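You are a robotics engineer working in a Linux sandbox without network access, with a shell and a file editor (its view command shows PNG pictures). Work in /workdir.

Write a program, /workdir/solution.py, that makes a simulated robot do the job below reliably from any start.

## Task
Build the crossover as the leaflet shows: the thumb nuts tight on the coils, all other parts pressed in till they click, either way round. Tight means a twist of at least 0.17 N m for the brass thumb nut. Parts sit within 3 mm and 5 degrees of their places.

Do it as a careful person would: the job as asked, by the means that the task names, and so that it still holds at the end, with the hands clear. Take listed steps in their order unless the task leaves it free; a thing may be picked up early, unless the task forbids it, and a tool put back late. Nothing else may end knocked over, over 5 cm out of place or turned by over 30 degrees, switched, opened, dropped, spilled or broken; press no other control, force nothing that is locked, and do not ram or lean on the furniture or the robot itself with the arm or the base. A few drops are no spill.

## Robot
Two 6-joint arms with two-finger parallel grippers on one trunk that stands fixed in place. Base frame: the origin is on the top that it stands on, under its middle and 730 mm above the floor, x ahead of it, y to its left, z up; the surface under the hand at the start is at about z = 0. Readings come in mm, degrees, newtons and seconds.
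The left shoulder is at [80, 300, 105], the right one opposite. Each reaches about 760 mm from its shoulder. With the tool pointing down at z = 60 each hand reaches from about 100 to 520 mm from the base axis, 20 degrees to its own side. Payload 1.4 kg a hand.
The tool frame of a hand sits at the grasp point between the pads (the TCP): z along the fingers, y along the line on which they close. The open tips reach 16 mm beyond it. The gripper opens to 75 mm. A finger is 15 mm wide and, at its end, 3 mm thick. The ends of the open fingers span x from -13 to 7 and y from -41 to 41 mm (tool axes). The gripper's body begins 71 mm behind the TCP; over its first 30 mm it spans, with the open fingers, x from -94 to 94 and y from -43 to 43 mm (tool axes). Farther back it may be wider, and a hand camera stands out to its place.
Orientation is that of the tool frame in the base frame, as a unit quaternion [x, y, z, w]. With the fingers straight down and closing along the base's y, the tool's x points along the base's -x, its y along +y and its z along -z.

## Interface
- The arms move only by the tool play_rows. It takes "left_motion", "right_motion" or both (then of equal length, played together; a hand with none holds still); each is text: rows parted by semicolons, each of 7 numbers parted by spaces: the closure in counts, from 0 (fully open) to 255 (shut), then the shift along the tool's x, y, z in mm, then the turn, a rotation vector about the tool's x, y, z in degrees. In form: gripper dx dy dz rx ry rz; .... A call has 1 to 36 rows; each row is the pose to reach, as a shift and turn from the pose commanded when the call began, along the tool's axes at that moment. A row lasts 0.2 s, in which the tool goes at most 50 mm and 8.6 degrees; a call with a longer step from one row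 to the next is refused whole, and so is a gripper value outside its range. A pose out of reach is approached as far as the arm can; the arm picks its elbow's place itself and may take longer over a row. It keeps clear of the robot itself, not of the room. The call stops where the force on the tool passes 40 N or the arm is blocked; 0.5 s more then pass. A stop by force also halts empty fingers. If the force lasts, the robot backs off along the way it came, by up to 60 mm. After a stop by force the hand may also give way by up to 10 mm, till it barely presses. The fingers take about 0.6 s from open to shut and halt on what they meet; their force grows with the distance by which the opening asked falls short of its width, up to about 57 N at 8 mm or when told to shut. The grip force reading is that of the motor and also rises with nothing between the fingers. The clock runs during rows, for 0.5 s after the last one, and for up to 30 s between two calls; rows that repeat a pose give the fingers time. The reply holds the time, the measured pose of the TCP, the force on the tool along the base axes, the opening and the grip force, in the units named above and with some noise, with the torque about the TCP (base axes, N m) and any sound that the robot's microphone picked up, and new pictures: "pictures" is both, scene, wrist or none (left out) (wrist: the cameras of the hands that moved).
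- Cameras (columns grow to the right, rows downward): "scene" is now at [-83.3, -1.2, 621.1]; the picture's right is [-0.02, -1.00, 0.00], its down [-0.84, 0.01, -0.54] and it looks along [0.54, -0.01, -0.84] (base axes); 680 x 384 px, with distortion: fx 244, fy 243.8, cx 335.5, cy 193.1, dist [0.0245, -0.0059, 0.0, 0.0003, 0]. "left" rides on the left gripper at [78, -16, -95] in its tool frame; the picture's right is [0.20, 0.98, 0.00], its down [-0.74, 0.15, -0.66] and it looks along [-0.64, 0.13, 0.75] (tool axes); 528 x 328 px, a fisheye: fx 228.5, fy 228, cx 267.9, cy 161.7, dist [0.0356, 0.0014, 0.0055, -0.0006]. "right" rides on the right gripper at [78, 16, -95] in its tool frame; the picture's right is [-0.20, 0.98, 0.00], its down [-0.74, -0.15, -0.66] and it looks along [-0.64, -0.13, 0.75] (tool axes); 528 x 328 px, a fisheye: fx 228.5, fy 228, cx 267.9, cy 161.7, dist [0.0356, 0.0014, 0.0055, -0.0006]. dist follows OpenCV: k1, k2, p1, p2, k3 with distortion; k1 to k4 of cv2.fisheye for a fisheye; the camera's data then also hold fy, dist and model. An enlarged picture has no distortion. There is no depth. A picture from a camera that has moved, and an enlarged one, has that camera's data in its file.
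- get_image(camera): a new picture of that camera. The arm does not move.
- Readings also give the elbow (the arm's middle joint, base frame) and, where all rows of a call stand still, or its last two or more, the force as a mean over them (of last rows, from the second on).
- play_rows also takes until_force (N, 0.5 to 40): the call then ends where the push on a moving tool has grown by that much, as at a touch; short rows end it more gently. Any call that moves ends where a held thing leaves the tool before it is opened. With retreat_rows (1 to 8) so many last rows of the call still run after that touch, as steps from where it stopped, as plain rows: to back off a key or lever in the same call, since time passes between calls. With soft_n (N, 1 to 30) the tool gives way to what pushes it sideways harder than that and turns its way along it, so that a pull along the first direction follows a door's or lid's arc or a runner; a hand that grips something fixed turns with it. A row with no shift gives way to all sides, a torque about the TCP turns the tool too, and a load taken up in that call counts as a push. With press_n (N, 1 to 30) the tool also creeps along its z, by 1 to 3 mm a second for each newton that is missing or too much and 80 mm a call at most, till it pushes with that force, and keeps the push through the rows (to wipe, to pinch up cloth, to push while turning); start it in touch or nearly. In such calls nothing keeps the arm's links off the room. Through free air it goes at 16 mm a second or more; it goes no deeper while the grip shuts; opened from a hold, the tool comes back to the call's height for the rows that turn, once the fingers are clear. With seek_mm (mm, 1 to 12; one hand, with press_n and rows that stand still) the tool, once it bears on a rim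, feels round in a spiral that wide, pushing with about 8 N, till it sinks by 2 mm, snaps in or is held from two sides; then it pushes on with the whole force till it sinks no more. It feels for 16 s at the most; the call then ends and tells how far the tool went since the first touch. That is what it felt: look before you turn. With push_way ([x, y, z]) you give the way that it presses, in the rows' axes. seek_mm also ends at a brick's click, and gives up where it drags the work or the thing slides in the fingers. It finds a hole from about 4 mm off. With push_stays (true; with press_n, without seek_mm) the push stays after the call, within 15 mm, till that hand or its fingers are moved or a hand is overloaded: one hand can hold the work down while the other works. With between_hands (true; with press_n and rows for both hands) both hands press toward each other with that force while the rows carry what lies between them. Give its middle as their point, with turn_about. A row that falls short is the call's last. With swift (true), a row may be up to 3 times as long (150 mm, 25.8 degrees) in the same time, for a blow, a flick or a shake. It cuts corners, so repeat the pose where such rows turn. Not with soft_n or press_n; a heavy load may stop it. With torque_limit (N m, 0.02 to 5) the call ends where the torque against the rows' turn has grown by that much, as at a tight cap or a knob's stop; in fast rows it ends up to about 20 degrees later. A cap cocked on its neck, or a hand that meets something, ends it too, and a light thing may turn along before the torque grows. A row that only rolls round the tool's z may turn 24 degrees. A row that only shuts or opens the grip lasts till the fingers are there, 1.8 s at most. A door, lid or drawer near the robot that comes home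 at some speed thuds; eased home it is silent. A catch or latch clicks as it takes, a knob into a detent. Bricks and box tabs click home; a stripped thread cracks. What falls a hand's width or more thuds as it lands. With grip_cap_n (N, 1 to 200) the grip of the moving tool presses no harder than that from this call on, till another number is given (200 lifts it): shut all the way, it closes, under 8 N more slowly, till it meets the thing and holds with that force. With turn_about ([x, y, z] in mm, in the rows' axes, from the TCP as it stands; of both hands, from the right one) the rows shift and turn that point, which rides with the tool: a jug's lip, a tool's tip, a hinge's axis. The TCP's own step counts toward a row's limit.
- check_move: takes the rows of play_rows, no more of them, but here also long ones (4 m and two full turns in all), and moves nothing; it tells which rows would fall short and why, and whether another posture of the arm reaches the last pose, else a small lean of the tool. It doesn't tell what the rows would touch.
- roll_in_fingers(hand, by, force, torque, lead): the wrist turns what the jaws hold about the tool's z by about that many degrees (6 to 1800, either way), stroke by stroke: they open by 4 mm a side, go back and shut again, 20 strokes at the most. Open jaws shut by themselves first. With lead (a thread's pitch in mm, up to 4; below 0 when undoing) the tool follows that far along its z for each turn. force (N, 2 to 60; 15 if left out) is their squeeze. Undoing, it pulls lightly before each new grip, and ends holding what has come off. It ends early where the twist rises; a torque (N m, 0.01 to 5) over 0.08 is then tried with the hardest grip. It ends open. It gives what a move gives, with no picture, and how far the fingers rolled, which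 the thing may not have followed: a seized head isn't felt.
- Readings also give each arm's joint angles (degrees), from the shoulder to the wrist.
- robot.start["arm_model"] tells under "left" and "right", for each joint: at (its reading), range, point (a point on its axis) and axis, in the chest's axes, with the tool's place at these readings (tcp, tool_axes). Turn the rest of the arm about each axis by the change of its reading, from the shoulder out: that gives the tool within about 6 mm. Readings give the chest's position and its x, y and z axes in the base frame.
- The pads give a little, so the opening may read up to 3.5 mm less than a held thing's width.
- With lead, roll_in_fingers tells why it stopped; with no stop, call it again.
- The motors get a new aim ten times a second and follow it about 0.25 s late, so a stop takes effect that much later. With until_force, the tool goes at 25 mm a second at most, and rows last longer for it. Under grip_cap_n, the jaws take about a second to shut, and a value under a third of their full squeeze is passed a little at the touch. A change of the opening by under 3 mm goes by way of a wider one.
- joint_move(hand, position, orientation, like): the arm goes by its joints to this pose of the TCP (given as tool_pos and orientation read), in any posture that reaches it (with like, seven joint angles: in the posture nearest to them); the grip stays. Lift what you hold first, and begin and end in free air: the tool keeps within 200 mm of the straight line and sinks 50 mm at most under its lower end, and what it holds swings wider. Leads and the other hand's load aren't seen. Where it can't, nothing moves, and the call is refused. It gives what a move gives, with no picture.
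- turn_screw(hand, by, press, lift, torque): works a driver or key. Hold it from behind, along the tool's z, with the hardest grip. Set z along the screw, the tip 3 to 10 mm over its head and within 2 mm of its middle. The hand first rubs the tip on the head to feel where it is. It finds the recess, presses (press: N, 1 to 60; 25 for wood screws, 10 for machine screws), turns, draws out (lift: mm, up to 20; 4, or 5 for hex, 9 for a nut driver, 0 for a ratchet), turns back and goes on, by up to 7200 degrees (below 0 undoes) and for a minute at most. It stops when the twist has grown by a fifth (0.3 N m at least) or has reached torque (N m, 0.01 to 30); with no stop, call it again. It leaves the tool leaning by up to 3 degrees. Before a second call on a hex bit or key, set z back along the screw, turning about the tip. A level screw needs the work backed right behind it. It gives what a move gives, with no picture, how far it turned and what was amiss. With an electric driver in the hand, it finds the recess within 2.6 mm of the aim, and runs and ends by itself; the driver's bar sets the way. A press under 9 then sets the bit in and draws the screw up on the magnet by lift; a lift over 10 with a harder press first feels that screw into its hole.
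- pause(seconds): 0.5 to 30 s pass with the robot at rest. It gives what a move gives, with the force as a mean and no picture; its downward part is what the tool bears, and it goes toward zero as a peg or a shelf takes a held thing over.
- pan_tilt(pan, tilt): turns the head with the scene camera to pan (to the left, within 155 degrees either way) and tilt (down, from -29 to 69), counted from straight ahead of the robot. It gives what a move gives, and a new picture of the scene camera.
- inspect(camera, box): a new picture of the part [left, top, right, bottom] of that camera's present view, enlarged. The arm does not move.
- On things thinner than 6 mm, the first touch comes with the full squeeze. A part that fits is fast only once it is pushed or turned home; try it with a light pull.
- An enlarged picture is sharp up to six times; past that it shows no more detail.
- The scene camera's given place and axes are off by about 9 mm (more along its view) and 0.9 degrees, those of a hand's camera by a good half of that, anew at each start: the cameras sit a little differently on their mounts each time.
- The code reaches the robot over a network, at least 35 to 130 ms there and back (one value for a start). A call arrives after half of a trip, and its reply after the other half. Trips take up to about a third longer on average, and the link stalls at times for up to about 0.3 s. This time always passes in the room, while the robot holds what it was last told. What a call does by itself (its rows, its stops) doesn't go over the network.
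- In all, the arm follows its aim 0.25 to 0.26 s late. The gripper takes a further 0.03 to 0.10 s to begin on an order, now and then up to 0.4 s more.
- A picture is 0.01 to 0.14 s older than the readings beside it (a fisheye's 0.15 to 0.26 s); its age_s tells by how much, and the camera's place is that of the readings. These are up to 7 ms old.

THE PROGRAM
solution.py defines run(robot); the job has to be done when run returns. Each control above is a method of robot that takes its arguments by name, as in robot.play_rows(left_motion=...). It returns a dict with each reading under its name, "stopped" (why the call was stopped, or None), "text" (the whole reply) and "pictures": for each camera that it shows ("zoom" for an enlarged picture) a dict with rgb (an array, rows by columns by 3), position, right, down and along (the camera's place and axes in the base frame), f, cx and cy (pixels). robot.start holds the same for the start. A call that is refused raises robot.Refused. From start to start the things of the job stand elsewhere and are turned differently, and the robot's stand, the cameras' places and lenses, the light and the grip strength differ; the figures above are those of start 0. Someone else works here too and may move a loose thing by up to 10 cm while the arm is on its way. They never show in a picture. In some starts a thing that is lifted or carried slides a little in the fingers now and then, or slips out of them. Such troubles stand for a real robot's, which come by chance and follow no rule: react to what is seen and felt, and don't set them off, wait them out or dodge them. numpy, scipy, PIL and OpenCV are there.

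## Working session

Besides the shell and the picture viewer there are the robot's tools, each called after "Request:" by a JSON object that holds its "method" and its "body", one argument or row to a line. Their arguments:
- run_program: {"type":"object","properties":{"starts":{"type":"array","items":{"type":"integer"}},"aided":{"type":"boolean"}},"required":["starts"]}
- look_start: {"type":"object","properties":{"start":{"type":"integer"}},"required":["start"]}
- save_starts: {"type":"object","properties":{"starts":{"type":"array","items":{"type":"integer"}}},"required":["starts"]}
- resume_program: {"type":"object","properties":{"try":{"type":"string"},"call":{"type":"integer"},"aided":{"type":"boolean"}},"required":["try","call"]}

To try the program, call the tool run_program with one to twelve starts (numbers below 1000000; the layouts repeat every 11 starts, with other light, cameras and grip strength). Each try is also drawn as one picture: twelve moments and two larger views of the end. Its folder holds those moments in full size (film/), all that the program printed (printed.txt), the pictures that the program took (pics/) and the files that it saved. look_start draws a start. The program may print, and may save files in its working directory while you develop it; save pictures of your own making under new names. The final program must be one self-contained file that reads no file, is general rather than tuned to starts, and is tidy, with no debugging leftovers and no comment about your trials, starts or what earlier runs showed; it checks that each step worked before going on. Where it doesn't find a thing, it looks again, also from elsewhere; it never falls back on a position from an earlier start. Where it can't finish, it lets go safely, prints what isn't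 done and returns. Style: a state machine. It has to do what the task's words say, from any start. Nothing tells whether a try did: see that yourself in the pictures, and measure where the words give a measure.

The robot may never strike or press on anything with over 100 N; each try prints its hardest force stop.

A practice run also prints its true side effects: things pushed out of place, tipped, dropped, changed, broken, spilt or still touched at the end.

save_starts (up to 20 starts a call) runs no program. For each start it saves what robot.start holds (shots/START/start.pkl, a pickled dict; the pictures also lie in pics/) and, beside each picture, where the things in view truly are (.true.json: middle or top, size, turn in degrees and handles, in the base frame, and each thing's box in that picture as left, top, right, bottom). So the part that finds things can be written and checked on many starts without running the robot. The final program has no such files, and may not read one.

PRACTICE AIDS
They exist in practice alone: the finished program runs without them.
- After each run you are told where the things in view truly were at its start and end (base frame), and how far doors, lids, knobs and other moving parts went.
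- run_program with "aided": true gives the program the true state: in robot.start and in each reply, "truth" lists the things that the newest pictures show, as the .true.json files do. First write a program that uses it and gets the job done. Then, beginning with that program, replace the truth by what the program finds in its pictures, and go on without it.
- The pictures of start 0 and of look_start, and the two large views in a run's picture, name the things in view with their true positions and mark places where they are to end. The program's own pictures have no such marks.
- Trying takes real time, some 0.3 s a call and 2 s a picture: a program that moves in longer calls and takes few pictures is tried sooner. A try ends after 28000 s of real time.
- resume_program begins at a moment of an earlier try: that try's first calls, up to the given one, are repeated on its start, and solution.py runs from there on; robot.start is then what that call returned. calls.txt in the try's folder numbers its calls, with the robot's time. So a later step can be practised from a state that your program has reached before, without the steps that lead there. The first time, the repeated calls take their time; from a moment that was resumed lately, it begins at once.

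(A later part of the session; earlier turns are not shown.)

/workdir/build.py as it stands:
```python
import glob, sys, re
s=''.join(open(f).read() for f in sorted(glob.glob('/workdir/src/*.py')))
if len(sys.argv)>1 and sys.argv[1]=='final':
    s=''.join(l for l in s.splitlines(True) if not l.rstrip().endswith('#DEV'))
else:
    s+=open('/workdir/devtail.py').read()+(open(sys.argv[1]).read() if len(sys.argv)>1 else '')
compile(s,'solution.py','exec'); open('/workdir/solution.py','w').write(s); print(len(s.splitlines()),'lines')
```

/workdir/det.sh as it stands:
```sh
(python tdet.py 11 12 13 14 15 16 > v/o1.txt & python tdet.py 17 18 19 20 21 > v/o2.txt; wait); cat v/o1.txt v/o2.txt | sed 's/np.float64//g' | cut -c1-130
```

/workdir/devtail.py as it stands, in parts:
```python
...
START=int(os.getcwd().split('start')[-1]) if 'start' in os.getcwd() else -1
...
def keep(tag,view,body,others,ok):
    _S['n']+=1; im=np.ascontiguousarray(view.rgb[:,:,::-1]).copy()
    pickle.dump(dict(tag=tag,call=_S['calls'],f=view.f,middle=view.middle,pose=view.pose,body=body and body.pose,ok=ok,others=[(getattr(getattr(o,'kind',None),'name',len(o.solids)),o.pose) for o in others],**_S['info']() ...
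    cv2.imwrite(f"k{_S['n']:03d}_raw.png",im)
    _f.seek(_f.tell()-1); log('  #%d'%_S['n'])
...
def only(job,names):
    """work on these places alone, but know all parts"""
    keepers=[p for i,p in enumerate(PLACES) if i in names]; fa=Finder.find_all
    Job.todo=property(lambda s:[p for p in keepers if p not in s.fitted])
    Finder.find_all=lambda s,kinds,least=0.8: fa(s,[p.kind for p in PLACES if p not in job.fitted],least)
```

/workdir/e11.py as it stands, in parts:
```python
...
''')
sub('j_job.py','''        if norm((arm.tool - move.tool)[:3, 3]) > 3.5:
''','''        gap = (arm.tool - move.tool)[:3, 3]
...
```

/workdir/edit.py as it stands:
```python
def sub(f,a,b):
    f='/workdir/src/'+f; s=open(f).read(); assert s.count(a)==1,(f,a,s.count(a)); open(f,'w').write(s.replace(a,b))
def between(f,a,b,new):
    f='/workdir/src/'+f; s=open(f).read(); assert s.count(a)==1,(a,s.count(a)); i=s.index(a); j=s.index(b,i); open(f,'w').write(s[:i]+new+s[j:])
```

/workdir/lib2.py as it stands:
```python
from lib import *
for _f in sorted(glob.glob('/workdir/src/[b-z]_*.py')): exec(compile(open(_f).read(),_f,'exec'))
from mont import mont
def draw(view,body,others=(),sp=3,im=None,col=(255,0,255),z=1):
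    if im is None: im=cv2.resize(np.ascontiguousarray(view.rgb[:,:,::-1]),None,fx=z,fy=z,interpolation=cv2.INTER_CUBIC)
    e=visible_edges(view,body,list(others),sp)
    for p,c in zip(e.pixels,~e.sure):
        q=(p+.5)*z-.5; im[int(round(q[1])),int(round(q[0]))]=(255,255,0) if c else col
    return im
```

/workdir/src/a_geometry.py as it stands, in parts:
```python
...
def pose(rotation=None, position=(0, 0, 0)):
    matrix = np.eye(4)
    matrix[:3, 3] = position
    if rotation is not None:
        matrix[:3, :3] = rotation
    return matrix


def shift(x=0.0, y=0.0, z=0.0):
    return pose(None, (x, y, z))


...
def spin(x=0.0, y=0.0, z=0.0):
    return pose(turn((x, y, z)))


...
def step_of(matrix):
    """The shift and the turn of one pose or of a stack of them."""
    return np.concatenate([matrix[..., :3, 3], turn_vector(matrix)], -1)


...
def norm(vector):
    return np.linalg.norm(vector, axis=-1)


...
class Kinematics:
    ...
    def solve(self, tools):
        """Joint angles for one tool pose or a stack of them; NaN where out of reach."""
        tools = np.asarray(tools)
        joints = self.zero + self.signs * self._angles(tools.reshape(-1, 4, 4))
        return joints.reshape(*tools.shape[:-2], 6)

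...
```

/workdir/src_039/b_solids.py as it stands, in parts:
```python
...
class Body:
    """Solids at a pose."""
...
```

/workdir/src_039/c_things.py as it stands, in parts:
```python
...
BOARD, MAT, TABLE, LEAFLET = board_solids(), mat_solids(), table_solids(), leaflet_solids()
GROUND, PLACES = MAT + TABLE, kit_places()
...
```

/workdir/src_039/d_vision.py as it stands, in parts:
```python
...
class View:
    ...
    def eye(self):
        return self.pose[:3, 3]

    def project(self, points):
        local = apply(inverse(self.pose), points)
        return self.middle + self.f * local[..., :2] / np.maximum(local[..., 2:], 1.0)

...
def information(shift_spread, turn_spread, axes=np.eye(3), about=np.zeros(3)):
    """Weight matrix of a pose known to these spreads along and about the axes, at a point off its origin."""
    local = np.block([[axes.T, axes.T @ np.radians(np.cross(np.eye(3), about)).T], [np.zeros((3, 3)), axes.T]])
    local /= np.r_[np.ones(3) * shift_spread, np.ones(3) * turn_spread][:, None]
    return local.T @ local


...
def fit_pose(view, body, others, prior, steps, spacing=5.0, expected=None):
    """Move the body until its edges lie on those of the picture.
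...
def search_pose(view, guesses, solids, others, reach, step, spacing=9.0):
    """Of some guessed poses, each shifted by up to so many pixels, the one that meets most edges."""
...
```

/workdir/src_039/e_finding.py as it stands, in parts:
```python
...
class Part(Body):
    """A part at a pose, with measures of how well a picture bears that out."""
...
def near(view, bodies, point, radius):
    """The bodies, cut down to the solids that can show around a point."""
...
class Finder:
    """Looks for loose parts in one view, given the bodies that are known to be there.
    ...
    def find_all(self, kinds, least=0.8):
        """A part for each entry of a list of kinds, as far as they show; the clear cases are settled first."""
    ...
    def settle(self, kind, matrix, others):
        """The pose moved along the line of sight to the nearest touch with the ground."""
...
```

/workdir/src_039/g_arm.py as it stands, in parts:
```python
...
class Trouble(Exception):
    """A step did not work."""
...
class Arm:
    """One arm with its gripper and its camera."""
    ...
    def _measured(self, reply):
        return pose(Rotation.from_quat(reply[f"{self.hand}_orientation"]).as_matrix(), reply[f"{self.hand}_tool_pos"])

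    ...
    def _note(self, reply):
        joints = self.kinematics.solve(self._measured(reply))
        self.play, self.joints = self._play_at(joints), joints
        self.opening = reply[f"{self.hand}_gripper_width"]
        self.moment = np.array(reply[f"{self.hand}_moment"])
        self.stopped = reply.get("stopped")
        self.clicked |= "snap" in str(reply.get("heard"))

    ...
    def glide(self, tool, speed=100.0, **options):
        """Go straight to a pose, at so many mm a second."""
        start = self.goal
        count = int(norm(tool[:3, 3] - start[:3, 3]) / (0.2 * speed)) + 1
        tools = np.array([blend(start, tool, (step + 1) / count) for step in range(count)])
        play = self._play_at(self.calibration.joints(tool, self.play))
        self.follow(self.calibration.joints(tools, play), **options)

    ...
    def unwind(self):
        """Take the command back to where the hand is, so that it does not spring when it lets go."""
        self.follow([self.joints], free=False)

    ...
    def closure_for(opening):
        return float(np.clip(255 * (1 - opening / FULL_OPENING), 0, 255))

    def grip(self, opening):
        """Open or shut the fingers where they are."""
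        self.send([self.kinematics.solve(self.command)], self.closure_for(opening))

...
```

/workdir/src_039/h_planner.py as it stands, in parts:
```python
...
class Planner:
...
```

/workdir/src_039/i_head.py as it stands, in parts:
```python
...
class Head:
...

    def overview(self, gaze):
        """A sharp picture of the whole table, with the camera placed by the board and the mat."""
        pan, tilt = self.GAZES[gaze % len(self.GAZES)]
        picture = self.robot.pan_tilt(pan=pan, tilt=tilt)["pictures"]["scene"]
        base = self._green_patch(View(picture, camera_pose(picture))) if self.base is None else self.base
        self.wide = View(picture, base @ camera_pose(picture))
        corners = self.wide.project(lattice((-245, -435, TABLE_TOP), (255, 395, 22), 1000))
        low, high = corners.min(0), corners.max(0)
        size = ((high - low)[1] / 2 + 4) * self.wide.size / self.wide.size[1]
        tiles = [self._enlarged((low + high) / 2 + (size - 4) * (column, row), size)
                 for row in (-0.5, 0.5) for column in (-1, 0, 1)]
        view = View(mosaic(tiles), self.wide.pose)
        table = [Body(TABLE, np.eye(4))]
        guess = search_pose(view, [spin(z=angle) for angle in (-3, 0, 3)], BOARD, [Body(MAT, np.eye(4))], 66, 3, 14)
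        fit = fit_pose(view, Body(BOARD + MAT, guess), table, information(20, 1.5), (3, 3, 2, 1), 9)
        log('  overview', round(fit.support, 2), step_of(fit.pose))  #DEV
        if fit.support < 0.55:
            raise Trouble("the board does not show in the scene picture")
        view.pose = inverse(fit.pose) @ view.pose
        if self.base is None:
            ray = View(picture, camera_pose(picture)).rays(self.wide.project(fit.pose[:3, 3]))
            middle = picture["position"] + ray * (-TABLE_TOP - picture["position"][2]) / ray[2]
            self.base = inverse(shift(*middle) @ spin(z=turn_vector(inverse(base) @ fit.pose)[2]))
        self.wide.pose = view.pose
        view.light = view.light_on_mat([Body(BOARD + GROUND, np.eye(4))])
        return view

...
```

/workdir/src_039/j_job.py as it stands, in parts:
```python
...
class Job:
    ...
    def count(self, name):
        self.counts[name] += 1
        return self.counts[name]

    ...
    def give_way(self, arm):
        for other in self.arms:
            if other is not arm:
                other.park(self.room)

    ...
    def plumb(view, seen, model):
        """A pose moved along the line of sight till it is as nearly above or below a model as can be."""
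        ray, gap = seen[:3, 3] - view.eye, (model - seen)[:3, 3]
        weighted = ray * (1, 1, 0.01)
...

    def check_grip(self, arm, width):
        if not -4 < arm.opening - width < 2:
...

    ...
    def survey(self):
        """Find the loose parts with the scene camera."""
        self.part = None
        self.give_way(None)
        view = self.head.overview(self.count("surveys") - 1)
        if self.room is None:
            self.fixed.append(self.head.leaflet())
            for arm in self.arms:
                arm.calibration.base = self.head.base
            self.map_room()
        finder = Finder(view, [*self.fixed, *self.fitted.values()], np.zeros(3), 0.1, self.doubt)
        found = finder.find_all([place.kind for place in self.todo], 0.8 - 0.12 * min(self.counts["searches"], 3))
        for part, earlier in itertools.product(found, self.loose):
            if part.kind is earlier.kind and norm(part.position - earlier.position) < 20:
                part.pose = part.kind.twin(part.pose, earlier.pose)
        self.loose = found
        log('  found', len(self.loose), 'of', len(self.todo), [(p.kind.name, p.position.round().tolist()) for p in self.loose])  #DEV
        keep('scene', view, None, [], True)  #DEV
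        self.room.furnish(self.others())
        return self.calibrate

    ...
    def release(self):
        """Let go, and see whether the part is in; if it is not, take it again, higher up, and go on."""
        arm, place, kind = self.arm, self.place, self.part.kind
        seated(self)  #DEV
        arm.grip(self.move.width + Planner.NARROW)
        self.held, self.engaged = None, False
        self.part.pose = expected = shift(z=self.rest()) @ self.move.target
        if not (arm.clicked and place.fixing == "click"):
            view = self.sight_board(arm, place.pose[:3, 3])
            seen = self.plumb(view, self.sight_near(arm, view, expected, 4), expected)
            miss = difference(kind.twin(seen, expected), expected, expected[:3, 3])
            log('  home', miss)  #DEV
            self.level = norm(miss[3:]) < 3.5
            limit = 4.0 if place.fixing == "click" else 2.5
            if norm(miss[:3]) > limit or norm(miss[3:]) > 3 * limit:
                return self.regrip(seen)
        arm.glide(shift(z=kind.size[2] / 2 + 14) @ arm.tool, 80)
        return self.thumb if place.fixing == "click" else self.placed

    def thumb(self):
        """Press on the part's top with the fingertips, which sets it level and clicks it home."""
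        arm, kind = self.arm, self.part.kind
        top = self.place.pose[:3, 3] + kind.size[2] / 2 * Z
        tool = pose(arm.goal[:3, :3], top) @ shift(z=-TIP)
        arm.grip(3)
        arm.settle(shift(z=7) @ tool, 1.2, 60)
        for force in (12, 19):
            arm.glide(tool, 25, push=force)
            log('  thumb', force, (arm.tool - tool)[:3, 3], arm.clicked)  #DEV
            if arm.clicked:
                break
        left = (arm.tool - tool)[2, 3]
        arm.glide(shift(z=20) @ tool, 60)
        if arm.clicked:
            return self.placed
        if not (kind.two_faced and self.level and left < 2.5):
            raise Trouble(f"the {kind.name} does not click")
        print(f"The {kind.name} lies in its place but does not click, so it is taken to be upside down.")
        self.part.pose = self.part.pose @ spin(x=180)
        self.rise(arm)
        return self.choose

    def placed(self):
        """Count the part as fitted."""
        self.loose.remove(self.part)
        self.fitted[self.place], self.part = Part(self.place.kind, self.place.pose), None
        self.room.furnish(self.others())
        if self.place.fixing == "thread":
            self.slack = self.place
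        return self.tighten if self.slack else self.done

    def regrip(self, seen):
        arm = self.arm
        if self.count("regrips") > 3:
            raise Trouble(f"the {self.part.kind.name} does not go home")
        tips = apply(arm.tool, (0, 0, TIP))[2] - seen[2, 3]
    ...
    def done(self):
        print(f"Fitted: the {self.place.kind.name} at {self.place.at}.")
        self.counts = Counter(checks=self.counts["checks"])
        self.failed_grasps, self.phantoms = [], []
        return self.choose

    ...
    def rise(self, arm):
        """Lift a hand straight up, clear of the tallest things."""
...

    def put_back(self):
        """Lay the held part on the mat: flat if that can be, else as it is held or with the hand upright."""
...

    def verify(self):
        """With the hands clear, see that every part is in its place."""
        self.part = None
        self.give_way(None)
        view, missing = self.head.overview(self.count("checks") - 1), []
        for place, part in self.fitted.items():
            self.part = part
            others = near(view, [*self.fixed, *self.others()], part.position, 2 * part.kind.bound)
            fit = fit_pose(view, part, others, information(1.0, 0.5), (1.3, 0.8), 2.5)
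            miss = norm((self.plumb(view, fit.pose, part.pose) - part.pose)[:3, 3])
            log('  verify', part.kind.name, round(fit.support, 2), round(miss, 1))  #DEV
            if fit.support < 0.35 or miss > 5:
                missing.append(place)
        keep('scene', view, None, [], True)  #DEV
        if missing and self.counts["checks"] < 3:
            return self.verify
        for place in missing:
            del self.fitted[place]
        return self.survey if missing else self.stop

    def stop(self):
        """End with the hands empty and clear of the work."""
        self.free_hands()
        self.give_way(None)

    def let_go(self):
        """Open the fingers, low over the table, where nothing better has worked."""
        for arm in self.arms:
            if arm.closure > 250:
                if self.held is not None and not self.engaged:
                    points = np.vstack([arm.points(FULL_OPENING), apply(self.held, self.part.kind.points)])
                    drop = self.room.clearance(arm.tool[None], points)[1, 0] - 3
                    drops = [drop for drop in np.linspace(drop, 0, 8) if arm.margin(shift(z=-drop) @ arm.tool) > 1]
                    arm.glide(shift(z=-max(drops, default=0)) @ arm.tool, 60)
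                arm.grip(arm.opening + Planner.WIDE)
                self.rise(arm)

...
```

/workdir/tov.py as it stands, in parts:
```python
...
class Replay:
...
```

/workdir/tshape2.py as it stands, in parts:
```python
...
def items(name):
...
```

```bash
cd /workdir && cat devtail.py; ls cfg*; cat edit.py; awk '{printf "%s:%s:%s ", $1,$2,substr($4,1,4)}' runs/039_start226/calls.txt | tr ' ' '\n' | sed -n 385,470p | tr '\n' ' '
```

```text
# ---- development only ----
import os, pickle, time, traceback
np.set_printoptions(precision=2, suppress=True, linewidth=220)
_f=open('log.txt','w'); _T=[]; _S=dict(n=0,t=0.0,t0=time.time(),calls=0,truth={})
START=int(os.getcwd().split('start')[-1]) if 'start' in os.getcwd() else -1
def log(*a): print(*a,file=_f,flush=True)
def clock(job): return f"t={_S['t']:.0f} real={time.time()-_S['t0']:.0f} call={_S['calls']}"
def track(arm,reply):
    _T.append(dict(hand=arm.hand,t=reply['time_s'],cmd=arm.kinematics.solve(arm.command),q=arm.joints,aim=arm.aim,sag=arm.sag,force=reply[arm.hand+'_ft_force'],moment=arm.moment,w=arm.opening,state=_S.get('state'),call=_S['calls'],tool=arm.tool,goal=arm.goal))
    odd={k:v for k,v in reply.items() if (k in('stopped','heard') and v) or 'reach' in k or 'short' in k}
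    if odd: log('    !',odd)
    if VERBOSE: log('     mv',arm.hand,'err',(arm.tool-arm.goal)[:3,3],'dq',arm.joints-arm.aim,'F',reply[arm.hand+'_ft_force'],'w',arm.opening)
def keep(tag,view,body,others,ok):
    _S['n']+=1; im=np.ascontiguousarray(view.rgb[:,:,::-1]).copy()
    pickle.dump(dict(tag=tag,call=_S['calls'],f=view.f,middle=view.middle,pose=view.pose,body=body and body.pose,ok=ok,others=[(getattr(getattr(o,'kind',None),'name',len(o.solids)),o.pose) for o in others],**_S['info']()),open(f"k{_S['n']:03d}.pkl",'wb'))
    cv2.imwrite(f"k{_S['n']:03d}_raw.png",im)
    _f.seek(_f.tell()-1); log('  #%d'%_S['n'])
def seated(job):
    if SEATED and job.held is not None:
        _S['seated']=True; h=job.held; r=job.arm.calibration.residual
        try: job.sight_place()
        except Trouble as e: log(e)
        log('  SEATED',job.part.kind.name,'held error',(job.arm.tool@h-job.arm.tool@job.held)[:3,3],'off',(job.arm.tool@job.held-job.move.target)[:2,3]); job.held=h; job.arm.calibration.residual=r; _S['seated']=False
class Spy:
    def __init__(s,robot): s._r=robot; s.start=robot.start; s.Refused=robot.Refused
    def __getattr__(s,name):
        def call(**k):
            r=getattr(s._r,name)(**k); _S['calls']+=1; _S['t']=r.get('time_s',_S['t'])
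            if r.get('truth'): _S['truth']=r['truth']
            return r
        return call
def run(robot):
    job=Job(Spy(robot))
    _S['info']=lambda: dict(kind=job.part and job.part.kind.name,held=job.held,arms=[(a.hand,a.calibration.mount,a.opening,a.parked) for a in job.arms],target=job.move and job.move.target,rest=job.place and job.rest(),seated=_S.get('seated'),truth=_S['truth'],parts=[(p.kind.name,p.pose) for p in job.others()])
    try:
        setup(job); job.run()
    except Exception:
        log(traceback.format_exc()); raise
    finally:
        log('END',clock(job)); pickle.dump(_T,open('track.pkl','wb')); pickle.dump([(a.hand,a.calibration.samples,a.calibration.values,a.calibration.base,a.calibration.mount) for a in job.arms],open('calib.pkl','wb'))
VERBOSE=False; SEATED=False
def setup(job): pass
def only(job,names):
    """work on these places alone, but know all parts"""
    keepers=[p for i,p in enumerate(PLACES) if i in names]; fa=Finder.find_all
    Job.todo=property(lambda s:[p for p in keepers if p not in s.fitted])
    Finder.find_all=lambda s,kinds,least=0.8: fa(s,[p.kind for p in PLACES if p not in job.fitted],least)
cfg.py
cfg_map.py
cfg_sv.py
cfg_tilt.py
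def sub(f,a,b):
    f='/workdir/src/'+f; s=open(f).read(); assert s.count(a)==1,(f,a,s.count(a)); open(f,'w').write(s.replace(a,b))
def between(f,a,b,new):
    f='/workdir/src/'+f; s=open(f).read(); assert s.count(a)==1,(a,s.count(a)); i=s.index(a); j=s.index(b,i); open(f,'w').write(s[:i]+new+s[j:])
385:745.6:play 386:745.8:insp 387:753.7:play 388:754.6:join 389:759.9:play 390:760.0:insp 391:764.0:play 392:765.0:play 393:766.5:play 394:767.6:play 395:768.6:play 396:768.8:insp 397:771.0:play 398:776.3:play 399:776.5:insp 400:778.8:play 401:779.0:insp 402:782.2:play 403:783.4:play 404:784.6:play 405:785.9:play 406:786.9:play 407:788.0:play 408:790.1:play 409:791.6:play 410:802.0:play 411:802.1:insp 412:814.1:play 413:815.1:play 414:816.2:play 415:817.2:play 416:818.3:play 417:819.8:play 418:821.4:play 419:821.5:insp 420:823.9:play 421:826.6:play 422:826.8:insp 423:829.4:play 424:829.6:insp 425:833.2:play 426:833.4:insp 427:836.5:play 428:837.9:play 429:839.3:play 430:839.5:insp 431:841.9:play 432:843.1:play 433:844.2:play 434:846.3:play 435:848.9:play 436:850.4:play 437:852.1:play 438:860.6:play 439:860.8:insp 440:871.4:play 441:872.6:play 442:874.1:play 443:875.2:play 444:875.4:insp 445:877.4:play 446:881.6:play 447:881.8:insp 448:883.7:play 449:884.8:play 450:885.9:play 451:886.9:play 452:888.0:play 453:889.3:play 454:890.4:play 455:891.9:play 456:901.5:play 457:902.4:join 458:905.6:play 459:905.8:insp 460:915.2:play 461:916.3:play 462:917.7:play 463:918.8:play 464:919.0:insp 465:921.0:play 466:926.3:play 467:926.5:insp 468:928.3:play 469:929.6:play 470:930.7:play 
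```

```bash
cd /workdir && cat > e40.py <<'EOF'
from edit import *
sub('i_head.py','def overview(self, gaze):','def overview(self, gaze, fitted):')
between('i_head.py','        table = [Body(TABLE, np.eye(4))]\n','        if self.base is None:\n            ray','''        guesses = [spin(z=angle) for angle in (-3, 0, 3)]
        board = search_pose(view, guesses, BOARD, [Body(MAT, np.eye(4)), *fitted], 66, 3, 14)
        for steps in ((3, 3), (2, 1)):
            others = [Body(TABLE, board), *(Body(part.solids, board @ part.pose) for part in fitted)]
            fit = fit_pose(view, Body(BOARD + MAT, board), others, information(20, 1.5), steps, 9)
            board = fit.pose
        log('  overview', round(fit.support, 2), step_of(board))  #DEV
        if fit.support < 0.5:
            raise Trouble("the board does not show in the scene picture")
        view.pose = inverse(board) @ view.pose
''')
sub('i_head.py','self.wide.project(fit.pose[:3, 3])','self.wide.project(board[:3, 3])')
sub('i_head.py','inverse(base) @ fit.pose)','inverse(base) @ board)')
sub('j_job.py','self.head.overview(self.count("surveys") - 1)','self.head.overview(self.count("surveys") - 1, self.fitted.values())')
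between('j_job.py','    def verify(self):','    def stop(self):','''    def verify(self):
        """With the hands clear, see that every part is in its place; fit one anew only if it lies elsewhere."""
        self.part = None
        self.give_way(None)
        unseen = list(self.fitted)
        for gaze in range(len(Head.GAZES)):
            view = self.head.overview(gaze, self.fitted.values())
            board = fit_pose(view, self.fixed[0], [*self.fixed[1:], *self.fitted.values()],
                             information(3, 1), (2, 1, 1))
            log('  board', round(board.support, 2), step_of(board.pose))  #DEV
            unseen = [place for place in unseen if not self.shows(view, place, board.pose)]
            keep('scene', view, None, [], True)  #DEV
            if not unseen:
                return self.stop
        finder = Finder(view, [*self.fixed, *self.fitted.values()], np.zeros(3), 0.1, self.doubt)
        for place in unseen:
            strays = finder.find_all([place.kind], 1.0)
            if strays:
                del self.fitted[place]
                self.loose += strays
            else:
                print(f"Not sure: the {place.kind.name} at {place.at} was fitted, but does not show well.")
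        return self.choose if self.todo else self.stop

    def shows(self, view, place, board):
        """Whether the scene picture shows a part in its place, given the pose of the board."""
        part = Body(place.kind.solids, board @ place.pose)
        others = [Body(body.solids, board @ body.pose) for body in (*self.fixed, *self.fitted.values())
                  if body is not self.fitted[place]]
        others = near(view, others, part.pose[:3, 3], 2 * place.kind.bound)
        fit = fit_pose(view, part, others, information(1.0, 0.5), (1.3, 0.8), 2.5)
        miss = norm((self.plumb(view, fit.pose, part.pose) - part.pose)[:3, 3])
        log('  verify', place.kind.name, round(fit.support, 2), round(miss, 1))  #DEV
        return fit.support > 0.35 and miss < 5

''')
sub('j_job.py','''        self.counts = Counter(checks=self.counts["checks"])
        self.failed_grasps, self.phantoms = [], []''','''        self.counts, self.failed_grasps, self.phantoms = Counter(), [], []''')
sub('j_job.py','''        self.part.pose = self.part.pose @ spin(x=180)
        self.rise(arm)
        return self.choose
''','''        self.part.pose = self.part.pose @ spin(x=180)
        return self.withdraw

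    def withdraw(self):
        """Draw the part out slowly by the way it went in, so that the board stays in its cradle, and lay it aside."""
        arm, move = self.arm, self.move
        arm.grip(move.width + Planner.NARROW + 2)
        arm.settle(shift(z=16) @ move.tool, 1.0, 40)
        arm.settle(move.tool, 1.0, 40)
        arm.grip(0)
        self.check_grip(arm, move.width)
        self.held = inverse(arm.tool) @ self.part.pose
        arm.unwind()
        arm.glide(shift(z=self.place.hover) @ arm.tool, 12, free=False)
        self.put_back()
        return self.choose
''')
sub('j_job.py','''        arm.grip(self.move.width + Planner.NARROW)
        self.held, self.engaged = None, False
        self.part.pose = expected''','''        arm.grip(self.move.width + Planner.NARROW)
        self.move.tool, self.held, self.engaged = arm.tool, None, False
        self.part.pose = expected''')
EOF
python e40.py && grep -n "checks" src/j_job.py; sed -n 10,36p src/i_head.py
```

```text
4:# The job. Each state does one step, checks it and returns the next state.
    def __init__(self, robot):
        self.robot = robot
        self.base = None  # the robot's base in the board's frame

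    def overview(self, gaze, fitted):
        """A sharp picture of the whole table, with the camera placed by the board and the mat."""
        pan, tilt = self.GAZES[gaze % len(self.GAZES)]
        picture = self.robot.pan_tilt(pan=pan, tilt=tilt)["pictures"]["scene"]
        base = self._green_patch(View(picture, camera_pose(picture))) if self.base is None else self.base
        self.wide = View(picture, base @ camera_pose(picture))
        corners = self.wide.project(lattice((-245, -435, TABLE_TOP), (255, 395, 22), 1000))
        low, high = corners.min(0), corners.max(0)
        size = ((high - low)[1] / 2 + 4) * self.wide.size / self.wide.size[1]
        tiles = [self._enlarged((low + high) / 2 + (size - 4) * (column, row), size)
                 for row in (-0.5, 0.5) for column in (-1, 0, 1)]
        view = View(mosaic(tiles), self.wide.pose)
        guesses = [spin(z=angle) for angle in (-3, 0, 3)]
        board = search_pose(view, guesses, BOARD, [Body(MAT, np.eye(4)), *fitted], 66, 3, 14)
        for steps in ((3, 3), (2, 1)):
            others = [Body(TABLE, board), *(Body(part.solids, board @ part.pose) for part in fitted)]
            fit = fit_pose(view, Body(BOARD + MAT, board), others, information(20, 1.5), steps, 9)
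            board = fit.pose
        log('  overview', round(fit.support, 2), step_of(board))  #DEV
        if fit.support < 0.5:
            raise Trouble("the board does not show in the scene picture")
        view.pose = inverse(board) @ view.pose
        if self.base is None:
```

```bash
cd /workdir && export OMP_NUM_THREADS=1 && cat > tver.py <<'EOF'
from tov import *
out=[]
lib2.log=lambda *a: out.append(a)
for run in sys.argv[1:]:
    R=Replay(run); J=Job(R); H=J.head; R.at=R.ns[0]; out.clear(); H.overview(0,[]); first=out[-1][1]
    J.fitted={p:Part(p.kind,p.pose) for p in PLACES}
    for n in [R.ns[0]]+(R.ns[1:7:2] if run.endswith('226') else R.ns[-1:]):
        R.at=n; out.clear()
        try: view=H.overview(0,J.fitted.values())
        except Trouble as e: print(run,n,out,e); continue
        board = fit_pose(view, J.fixed[0], [*J.fixed[1:], *J.fitted.values()],information(3, 1), (2, 1, 1))
        ok=[J.shows(view,p,board.pose) for p in PLACES]
        s=np.array([o[2:] for o in out[1:]])
        print(run,n,'first',first,'ov',out[0][1],'board %.2f'%board.support,step_of(board.pose).round(1),'shown',sum(ok),'support %.2f-%.2f'%(s[:,0].min(),s[:,0].max()),'miss max',s[:,1].max(), [(PLACES[i].kind.name,*s[i]) for i in range(15) if ok[i]==(n==R.ns[0])],flush=True)
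EOF
ls -d runs/03[6-9]* | xargs -n1 basename > /tmp/rl; (head -13 /tmp/rl | xargs python tver.py > /tmp/a.txt 2>&1 &  tail -n +14 /tmp/rl | xargs python tver.py > /tmp/b.txt 2>&1; wait); cat /tmp/a.txt /tmp/b.txt | sed 's/np.float64//g' | cut -c1-230
```

```text
036_start204 6 first 0.87 ov 0.86 board 0.92 [-1.  -0.2  2.2  0.   0.2 -0.1] shown 1 support 0.11-0.52 miss max 14.3 [('resistor', (0.52), (4.6))]
036_start204 828 first 0.87 ov 0.82 board 0.82 [-0.5 -0.3  2.1  0.1  0.  -0.2] shown 15 support 0.71-0.92 miss max 2.2 []
036_start205 6 first 0.86 ov 0.84 board 0.91 [-0.9 -0.3  2.1 -0.1  0.2 -0.1] shown 1 support 0.11-0.46 miss max 14.1 [('resistor', (0.46), (4.6))]
036_start205 740 first 0.86 ov 0.8 board 0.82 [-0.7 -0.4  2.2  0.1  0.  -0.1] shown 15 support 0.75-0.92 miss max 2.1 []
036_start207 6 first 0.85 ov 0.85 board 0.90 [-0.8 -0.2  2.1  0.   0.2 -0.1] shown 2 support 0.10-0.50 miss max 14.9 [('resistor', (0.46), (4.2)), ('resistor', (0.35), (4.8))]
036_start207 763 first 0.85 ov 0.84 board 0.80 [-1.3 -0.3  2.7 -0.   0.3 -0.1] shown 15 support 0.72-0.91 miss max 3.1 []
036_start208 6 first 0.86 ov 0.83 board 0.91 [-1.1 -0.3  2.3 -0.   0.1 -0.1] shown 2 support 0.10-0.48 miss max 12.2 [('resistor', (0.48), (4.5)), ('resistor', (0.43), (4.3))]
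036_start208 744 first 0.86 ov 0.81 board 0.81 [-1.1 -0.4  2.5  0.  -0.  -0.2] shown 15 support 0.74-0.93 miss max 1.9 []
037_start206 6 first 0.87 ov 0.86 board 0.91 [-1.1 -0.2  2.3 -0.   0.1 -0.1] shown 1 support 0.12-0.51 miss max 13.1 [('resistor', (0.51), (3.7))]
037_start206 716 first 0.87 ov 0.83 board 0.83 [-1.1 -0.2  2.6  0.1 -0.2 -0.2] shown 15 support 0.77-0.93 miss max 1.8 []
037_start209 6 first 0.86 ov 0.84 board 0.89 [-1.6 -0.3  2.9 -0.   0.1 -0.2] shown 2 support 0.11-0.56 miss max 13.2 [('resistor', (0.46), (4.7)), ('resistor', (0.56), (4.7))]
037_start209 683 first 0.86 ov 0.81 board 0.80 [-1.5 -0.3  2.9 -0.  -0.1 -0.4] shown 15 support 0.72-0.91 miss max 2.0 []
037_start210 6 first 0.89 ov 0.87 board 0.94 [-1.4 -0.2  2.6  0.1  0.1  0.1] shown 2 support 0.11-0.59 miss max 10.6 [('resistor', (0.59), (4.7)), ('resistor', (0.59), (4.5))]
037_start210 780 first 0.89 ov 0.83 board 0.85 [-0.7 -0.1  2.1  0.1 -0.2  0.1] shown 15 support 0.79-0.95 miss max 2.1 []
037_start211 6 first 0.88 ov 0.87 board 0.93 [-1.3 -0.2  2.6 -0.   0.1 -0.1] shown 2 support 0.10-0.52 miss max 5.7 [('resistor', (0.52), (4.7)), ('resistor', (0.4), (4.4))]
037_start211 682 first 0.88 ov 0.83 board 0.84 [-0.4 -0.3  2.   0.1 -0.1 -0.3] shown 15 support 0.75-0.93 miss max 1.6 []
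037_start212 6 first 0.86 ov 0.84 board 0.92 [-1.1 -0.3  2.3 -0.   0.2 -0.1] shown 1 support 0.12-0.46 miss max 9.9 [('resistor', (0.46), (4.7))]
037_start212 703 first 0.86 ov 0.84 board 0.83 [-1.  -0.2  2.3  0.   0.2  0. ] shown 15 support 0.75-0.93 miss max 1.7 []
037_start213 6 first 0.89 ov 0.87 board 0.93 [-0.7 -0.2  1.8  0.   0.3 -0.1] shown 2 support 0.10-0.66 miss max 14.4 [('resistor', (0.52), (4.9)), ('resistor', (0.66), (4.7))]
037_start213 631 first 0.89 ov 0.82 board 0.85 [-0.2 -0.2  1.5  0.1  0.2  0. ] shown 15 support 0.69-0.94 miss max 1.4 []
037_start214 6 first 0.88 ov 0.87 board 0.94 [-1.  -0.2  2.2 -0.   0.2 -0.1] shown 2 support 0.11-0.57 miss max 12.6 [('resistor', (0.57), (4.7)), ('resistor', (0.57), (4.7))]
037_start214 694 first 0.88 ov 0.82 board 0.84 [-0.4 -0.4  2.1  0.   0.2 -0.5] shown 15 support 0.80-0.93 miss max 1.9 []
037_start215 6 first 0.88 ov 0.87 board 0.92 [-1.5 -0.3  2.8  0.   0.1  0. ] shown 1 support 0.11-0.50 miss max 12.9 [('resistor', (0.5), (4.1))]
037_start215 792 first 0.88 ov 0.82 board 0.83 [-0.8 -0.3  2.3  0.1 -0.1 -0.1] shown 15 support 0.73-0.93 miss max 2.2 []
038_start216 6 first 0.86 ov 0.85 board 0.93 [-0.5 -0.2  1.7 -0.   0.3 -0.1] shown 2 support 0.10-0.53 miss max 13.6 [('resistor', (0.5), (4.6)), ('resistor', (0.53), (4.4))]
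038_start216 841 first 0.86 ov 0.82 board 0.83 [-0.3 -0.3  1.9  0.1  0.2 -0.2] shown 15 support 0.72-0.93 miss max 1.2 []
038_start217 6 first 0.86 ov 0.84 board 0.92 [-0.7 -0.2  1.8 -0.   0.2 -0.1] shown 1 support 0.10-0.52 miss max 14.4 [('resistor', (0.5), (4.1))]
038_start217 705 first 0.86 ov 0.85 board 0.83 [-0.7 -0.2  1.9  0.1  0.2  0. ] shown 15 support 0.75-0.92 miss max 2.0 []
038_start218 6 first 0.89 ov 0.87 board 0.93 [-0.9 -0.2  2.   0.   0.2 -0.1] shown 2 support 0.11-0.60 miss max 9.4 [('resistor', (0.6), (4.9)), ('resistor', (0.44), (4.5))]
038_start218 741 first 0.89 ov 0.83 board 0.84 [-0.7 -0.3  2.2  0.  -0.  -0.2] shown 15 support 0.79-0.93 miss max 1.2 []
038_start219 6 first 0.86 ov 0.84 board 0.91 [-0.8 -0.2  2.   0.   0.3 -0. ] shown 2 support 0.12-0.49 miss max 6.3 [('resistor', (0.45), (4.6)), ('resistor', (0.49), (4.7))]
038_start219 721 first 0.86 ov 0.82 board 0.82 [-0.3 -0.2  1.8 -0.1  0.  -0.2] shown 15 support 0.72-0.91 miss max 1.6 []
038_start220 6 first 0.87 ov 0.85 board 0.91 [-1.4 -0.3  2.6 -0.   0.2 -0.1] shown 1 support 0.11-0.47 miss max 10.7 [('resistor', (0.47), (4.8))]
038_start220 666 first 0.87 ov 0.83 board 0.82 [-1.  -0.3  2.5 -0.   0.  -0.3] shown 15 support 0.77-0.93 miss max 1.6 []
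038_start221 6 first 0.87 ov 0.86 board 0.92 [-1.4 -0.3  2.4  0.   0.   0. ] shown 2 support 0.09-0.57 miss max 8.6 [('resistor', (0.48), (4.4)), ('resistor', (0.57), (4.8))]
038_start221 694 first 0.87 ov 0.84 board 0.83 [-1.5 -0.3  2.7 -0.  -0.1 -0.1] shown 15 support 0.76-0.95 miss max 2.3 []
038_start222 6 first 0.87 ov 0.87 board 0.92 [-1.7 -0.3  3.  -0.   0.   0. ] shown 1 support 0.12-0.51 miss max 10.1 [('resistor', (0.51), (4.6))]
038_start222 723 first 0.87 ov 0.82 board 0.83 [-1.9 -0.2  3.2 -0.  -0.3 -0.2] shown 15 support 0.74-0.94 miss max 1.7 []
038_start223 6 first 0.87 ov 0.85 board 0.93 [-1.2 -0.2  2.2  0.   0.1 -0.2] shown 1 support 0.11-0.47 miss max 11.9 [('resistor', (0.46), (4.5))]
038_start223 701 first 0.87 ov 0.82 board 0.84 [-1.  -0.2  2.3  0.1 -0.2 -0.2] shown 15 support 0.77-0.94 miss max 1.8 []
039_start224 6 first 0.88 ov 0.87 board 0.93 [-1.2 -0.3  2.5 -0.   0.3 -0.1] shown 2 support 0.10-0.58 miss max 14.7 [('resistor', (0.58), (4.9)), ('resistor', (0.58), (4.6))]
039_start224 722 first 0.88 ov 0.83 board 0.84 [-0.6 -0.3  2.1  0.1  0.1 -0.2] shown 15 support 0.71-0.93 miss max 2.0 []
039_start225 6 first 0.87 ov 0.86 board 0.91 [-1.5 -0.3  2.7 -0.   0.1 -0.1] shown 1 support 0.11-0.43 miss max 13.1 [('resistor', (0.43), (4.5))]
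039_start225 672 first 0.87 ov 0.83 board 0.82 [-1.2 -0.3  2.6  0.  -0.1  0. ] shown 15 support 0.75-0.94 miss max 1.7 []
039_start226 6 first 0.87 ov 0.86 board 0.91 [-1.2 -0.3  2.4 -0.1  0.2 -0.1] shown 1 support 0.11-0.53 miss max 14.0 [('resistor', (0.53), (4.3))]
039_start226 815 first 0.87 ov 0.62 board 0.80 [-3.9 -1.2  7.   0.1  2.4 -1.4] shown 15 support 0.72-0.92 miss max 2.2 []
039_start226 829 first 0.87 ov 0.68 board 0.79 [-2.8 -1.   6.2  0.   2.3 -1.6] shown 15 support 0.71-0.93 miss max 2.6 []
039_start226 843 first 0.87 ov 0.68 board 0.80 [-2.2 -1.4  5.8  0.3  2.4 -1.3] shown 15 support 0.72-0.92 miss max 2.3 []
039_start227 6 first 0.85 ov 0.83 board 0.91 [-1.1 -0.2  2.3 -0.1  0.2 -0.2] shown 2 support 0.11-0.49 miss max 13.8 [('resistor', (0.49), (4.6)), ('resistor', (0.42), (4.1))]
039_start227 774 first 0.85 ov 0.8 board 0.80 [-1.2 -0.4  2.8  0.   0.  -0.4] shown 15 support 0.69-0.93 miss max 2.0 []
```

```bash
cd /workdir && python - <<'EOF'
from edit import *
sub('j_job.py','return fit.support > 0.35 and miss < 5','return fit.support > 0.55 and miss < 3.6')
EOF
cat > cfg_res.py <<'EOF'
VERBOSE=True; SEATED=False
_Spy=Spy
class Spy(_Spy):
    def __init__(s,robot):
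        _Spy.__init__(s,robot); st=pickle.load(open(f'/workdir/shots/{RSTART}/start.pkl','rb'))
        s.start={**st,**{k:v for k,v in robot.start.items() if k!='pictures'}}
        Job.real_init=getattr(Job,'real_init',Arm.__init__)
        def init(self,robot,hand):
            now=robot.start; robot.start=st; Job.real_init(self,robot,hand); robot.start=now
            self.command=self._measured(now); self.joints=self.aim=self.kinematics.solve(self.command); self._note(now); self.closure=self.closure_for(self.opening)
        Arm.__init__=init
def setup(job):
    for i in DONE: job.fitted[PLACES[i]]=Part(PLACES[i].kind,PLACES[i].pose)
    if ONLY: only(job,ONLY)
RSTART=226; DONE=range(7); ONLY=[7]
EOF
python build.py cfg_res.py; ls shots | tr '\n' ' '
```

```text
2514 lines
0 1 10 100 101 102 103 104 105 106 107 108 109 110 111 112 113 114 115 116 117 118 119 120 121 122 123 124 125 126 127 128 129 130 131 132 133 134 135 136 137 138 139 140 141 142 143 144 145 146 147 148 149 150 151 152 153 154 155 156 157 158 159 2 3 4 5 6 7 8 9 
```

Request:
{"method": "save_starts", "body": {
  "starts": [226,227]
}}

```text
shots/226: start.pkl, pics/000_scene.true.json, pics/000_right.true.json, pics/000_left.true.json
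shots/227: start.pkl, pics/000_scene.true.json, pics/000_right.true.json, pics/000_left.true.json
```

Request:
{"method": "resume_program", "body": {
  "try": "039_start226",
  "call": 457
}}

```text
start 226: the program ran to its end; ended at 966 s after 81 calls; force stops 0; side effects: xo base tipped; xo base on the floor; xo coil large on the floor; xo coil medium on the floor; xo nut1 on the floor; xo coil small on the floor; picture: runs/041_start226/film.png
truly, at the start (base frame, mm): large copper coil middle [194.0, 241.0, 26.0], turned 16.0 degrees; medium copper coil middle [451.0, 395.0, 24.0], turned 25.0 degrees; small copper coil middle [486.0, 198.0, 22.0], turned 158.0 degrees; brass thumb nut middle [313.0, 384.0, 21.0], turned 18.0 degrees; brass thumb nut middle [242.0, 75.0, 21.0], turned 66.0 degrees; brass thumb nut middle [155.0, 87.0, 10.0], turned 27.0 degrees; ceramic resistor middle [547.0, -172.0, 9.0], turned 20.0 degrees; ceramic resistor middle [180.0, -15.0, 16.0], turned -101.0 degrees; green terminal block middle [296.0, -333.0, 8.0], turned 45.0 degrees; green terminal block middle [140.0, -219.0, 10.0], turned 134.0 degrees; orange blade fuse middle [197.0, -239.0, 22.0], turned -78.0 degrees; yellow can capacitor middle [443.0, -254.0, 34.0], turned -164.0 degrees; blue can capacitor middle [569.0, -263.0, 20.0], turned 127.0 degrees; red can capacitor middle [359.0, -187.0, 29.0], turned -54.0 degrees; black can capacitor middle [268.0, -247.0, 26.0], turned 43.0 degrees; circuit board middle [357.0, 65.0, 38.0], turned -90.0 degrees
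truly, at the end (base frame, mm): medium copper coil middle [458.0, -1776.0, -717.0], turned -130.0 degrees; small copper coil middle [225.0, -817.0, -719.0], turned -153.0 degrees; brass thumb nut middle [313.0, 384.0, 21.0], turned 18.0 degrees; brass thumb nut middle [155.0, 78.0, 10.0], turned 20.0 degrees; ceramic resistor middle [247.0, -301.0, 19.0], turned 106.0 degrees; ceramic resistor middle [162.0, -15.0, 6.0], turned -110.0 degrees; green terminal block middle [285.0, -315.0, 8.0], turned -28.0 degrees; green terminal block middle [153.0, -260.0, 10.0], turned 49.0 degrees; orange blade fuse middle [220.0, -239.0, 16.0], turned -86.0 degrees; yellow can capacitor middle [443.0, -254.0, 34.0], turned -164.0 degrees; blue can capacitor middle [569.0, -263.0, 20.0], turned 127.0 degrees; red can capacitor middle [359.0, -187.0, 29.0], turned -54.0 degrees; black can capacitor middle [268.0, -247.0, 26.0], turned 42.0 degrees; cable reeler crank middle [306.0, 680.0, 312.0], turned to 0.0 degrees (shut 0.0, open 360.0); crossover kit board middle [357.0, 65.0, 10.0], turned -90.0 degrees
truly, parts that move: flight case left latch turns from 0 (shut) to 70 (open) degrees: 0 at the start, 0 to 0 on the way, 0 at the end; cable reeler crank turns from 0 (shut) to 360 (open) degrees: 0 at the start, 0 to 0 on the way, 0 at the end
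survey: the board does not show in the scene picture
survey: the board does not show in the scene picture
survey: the board does not show in the scene picture
survey: the board does not show in the scene picture
survey: the board does not show in the scene picture
survey: the board does not show in the scene picture
survey: the board does not show in the scene picture
survey: the board does not show in the scene picture
survey: the board does not show in the scene picture
survey: the board does not show in the scene picture
survey: the board does not show in the scene picture
Not done: the resistor at (-40, -105) is not fitted.
```

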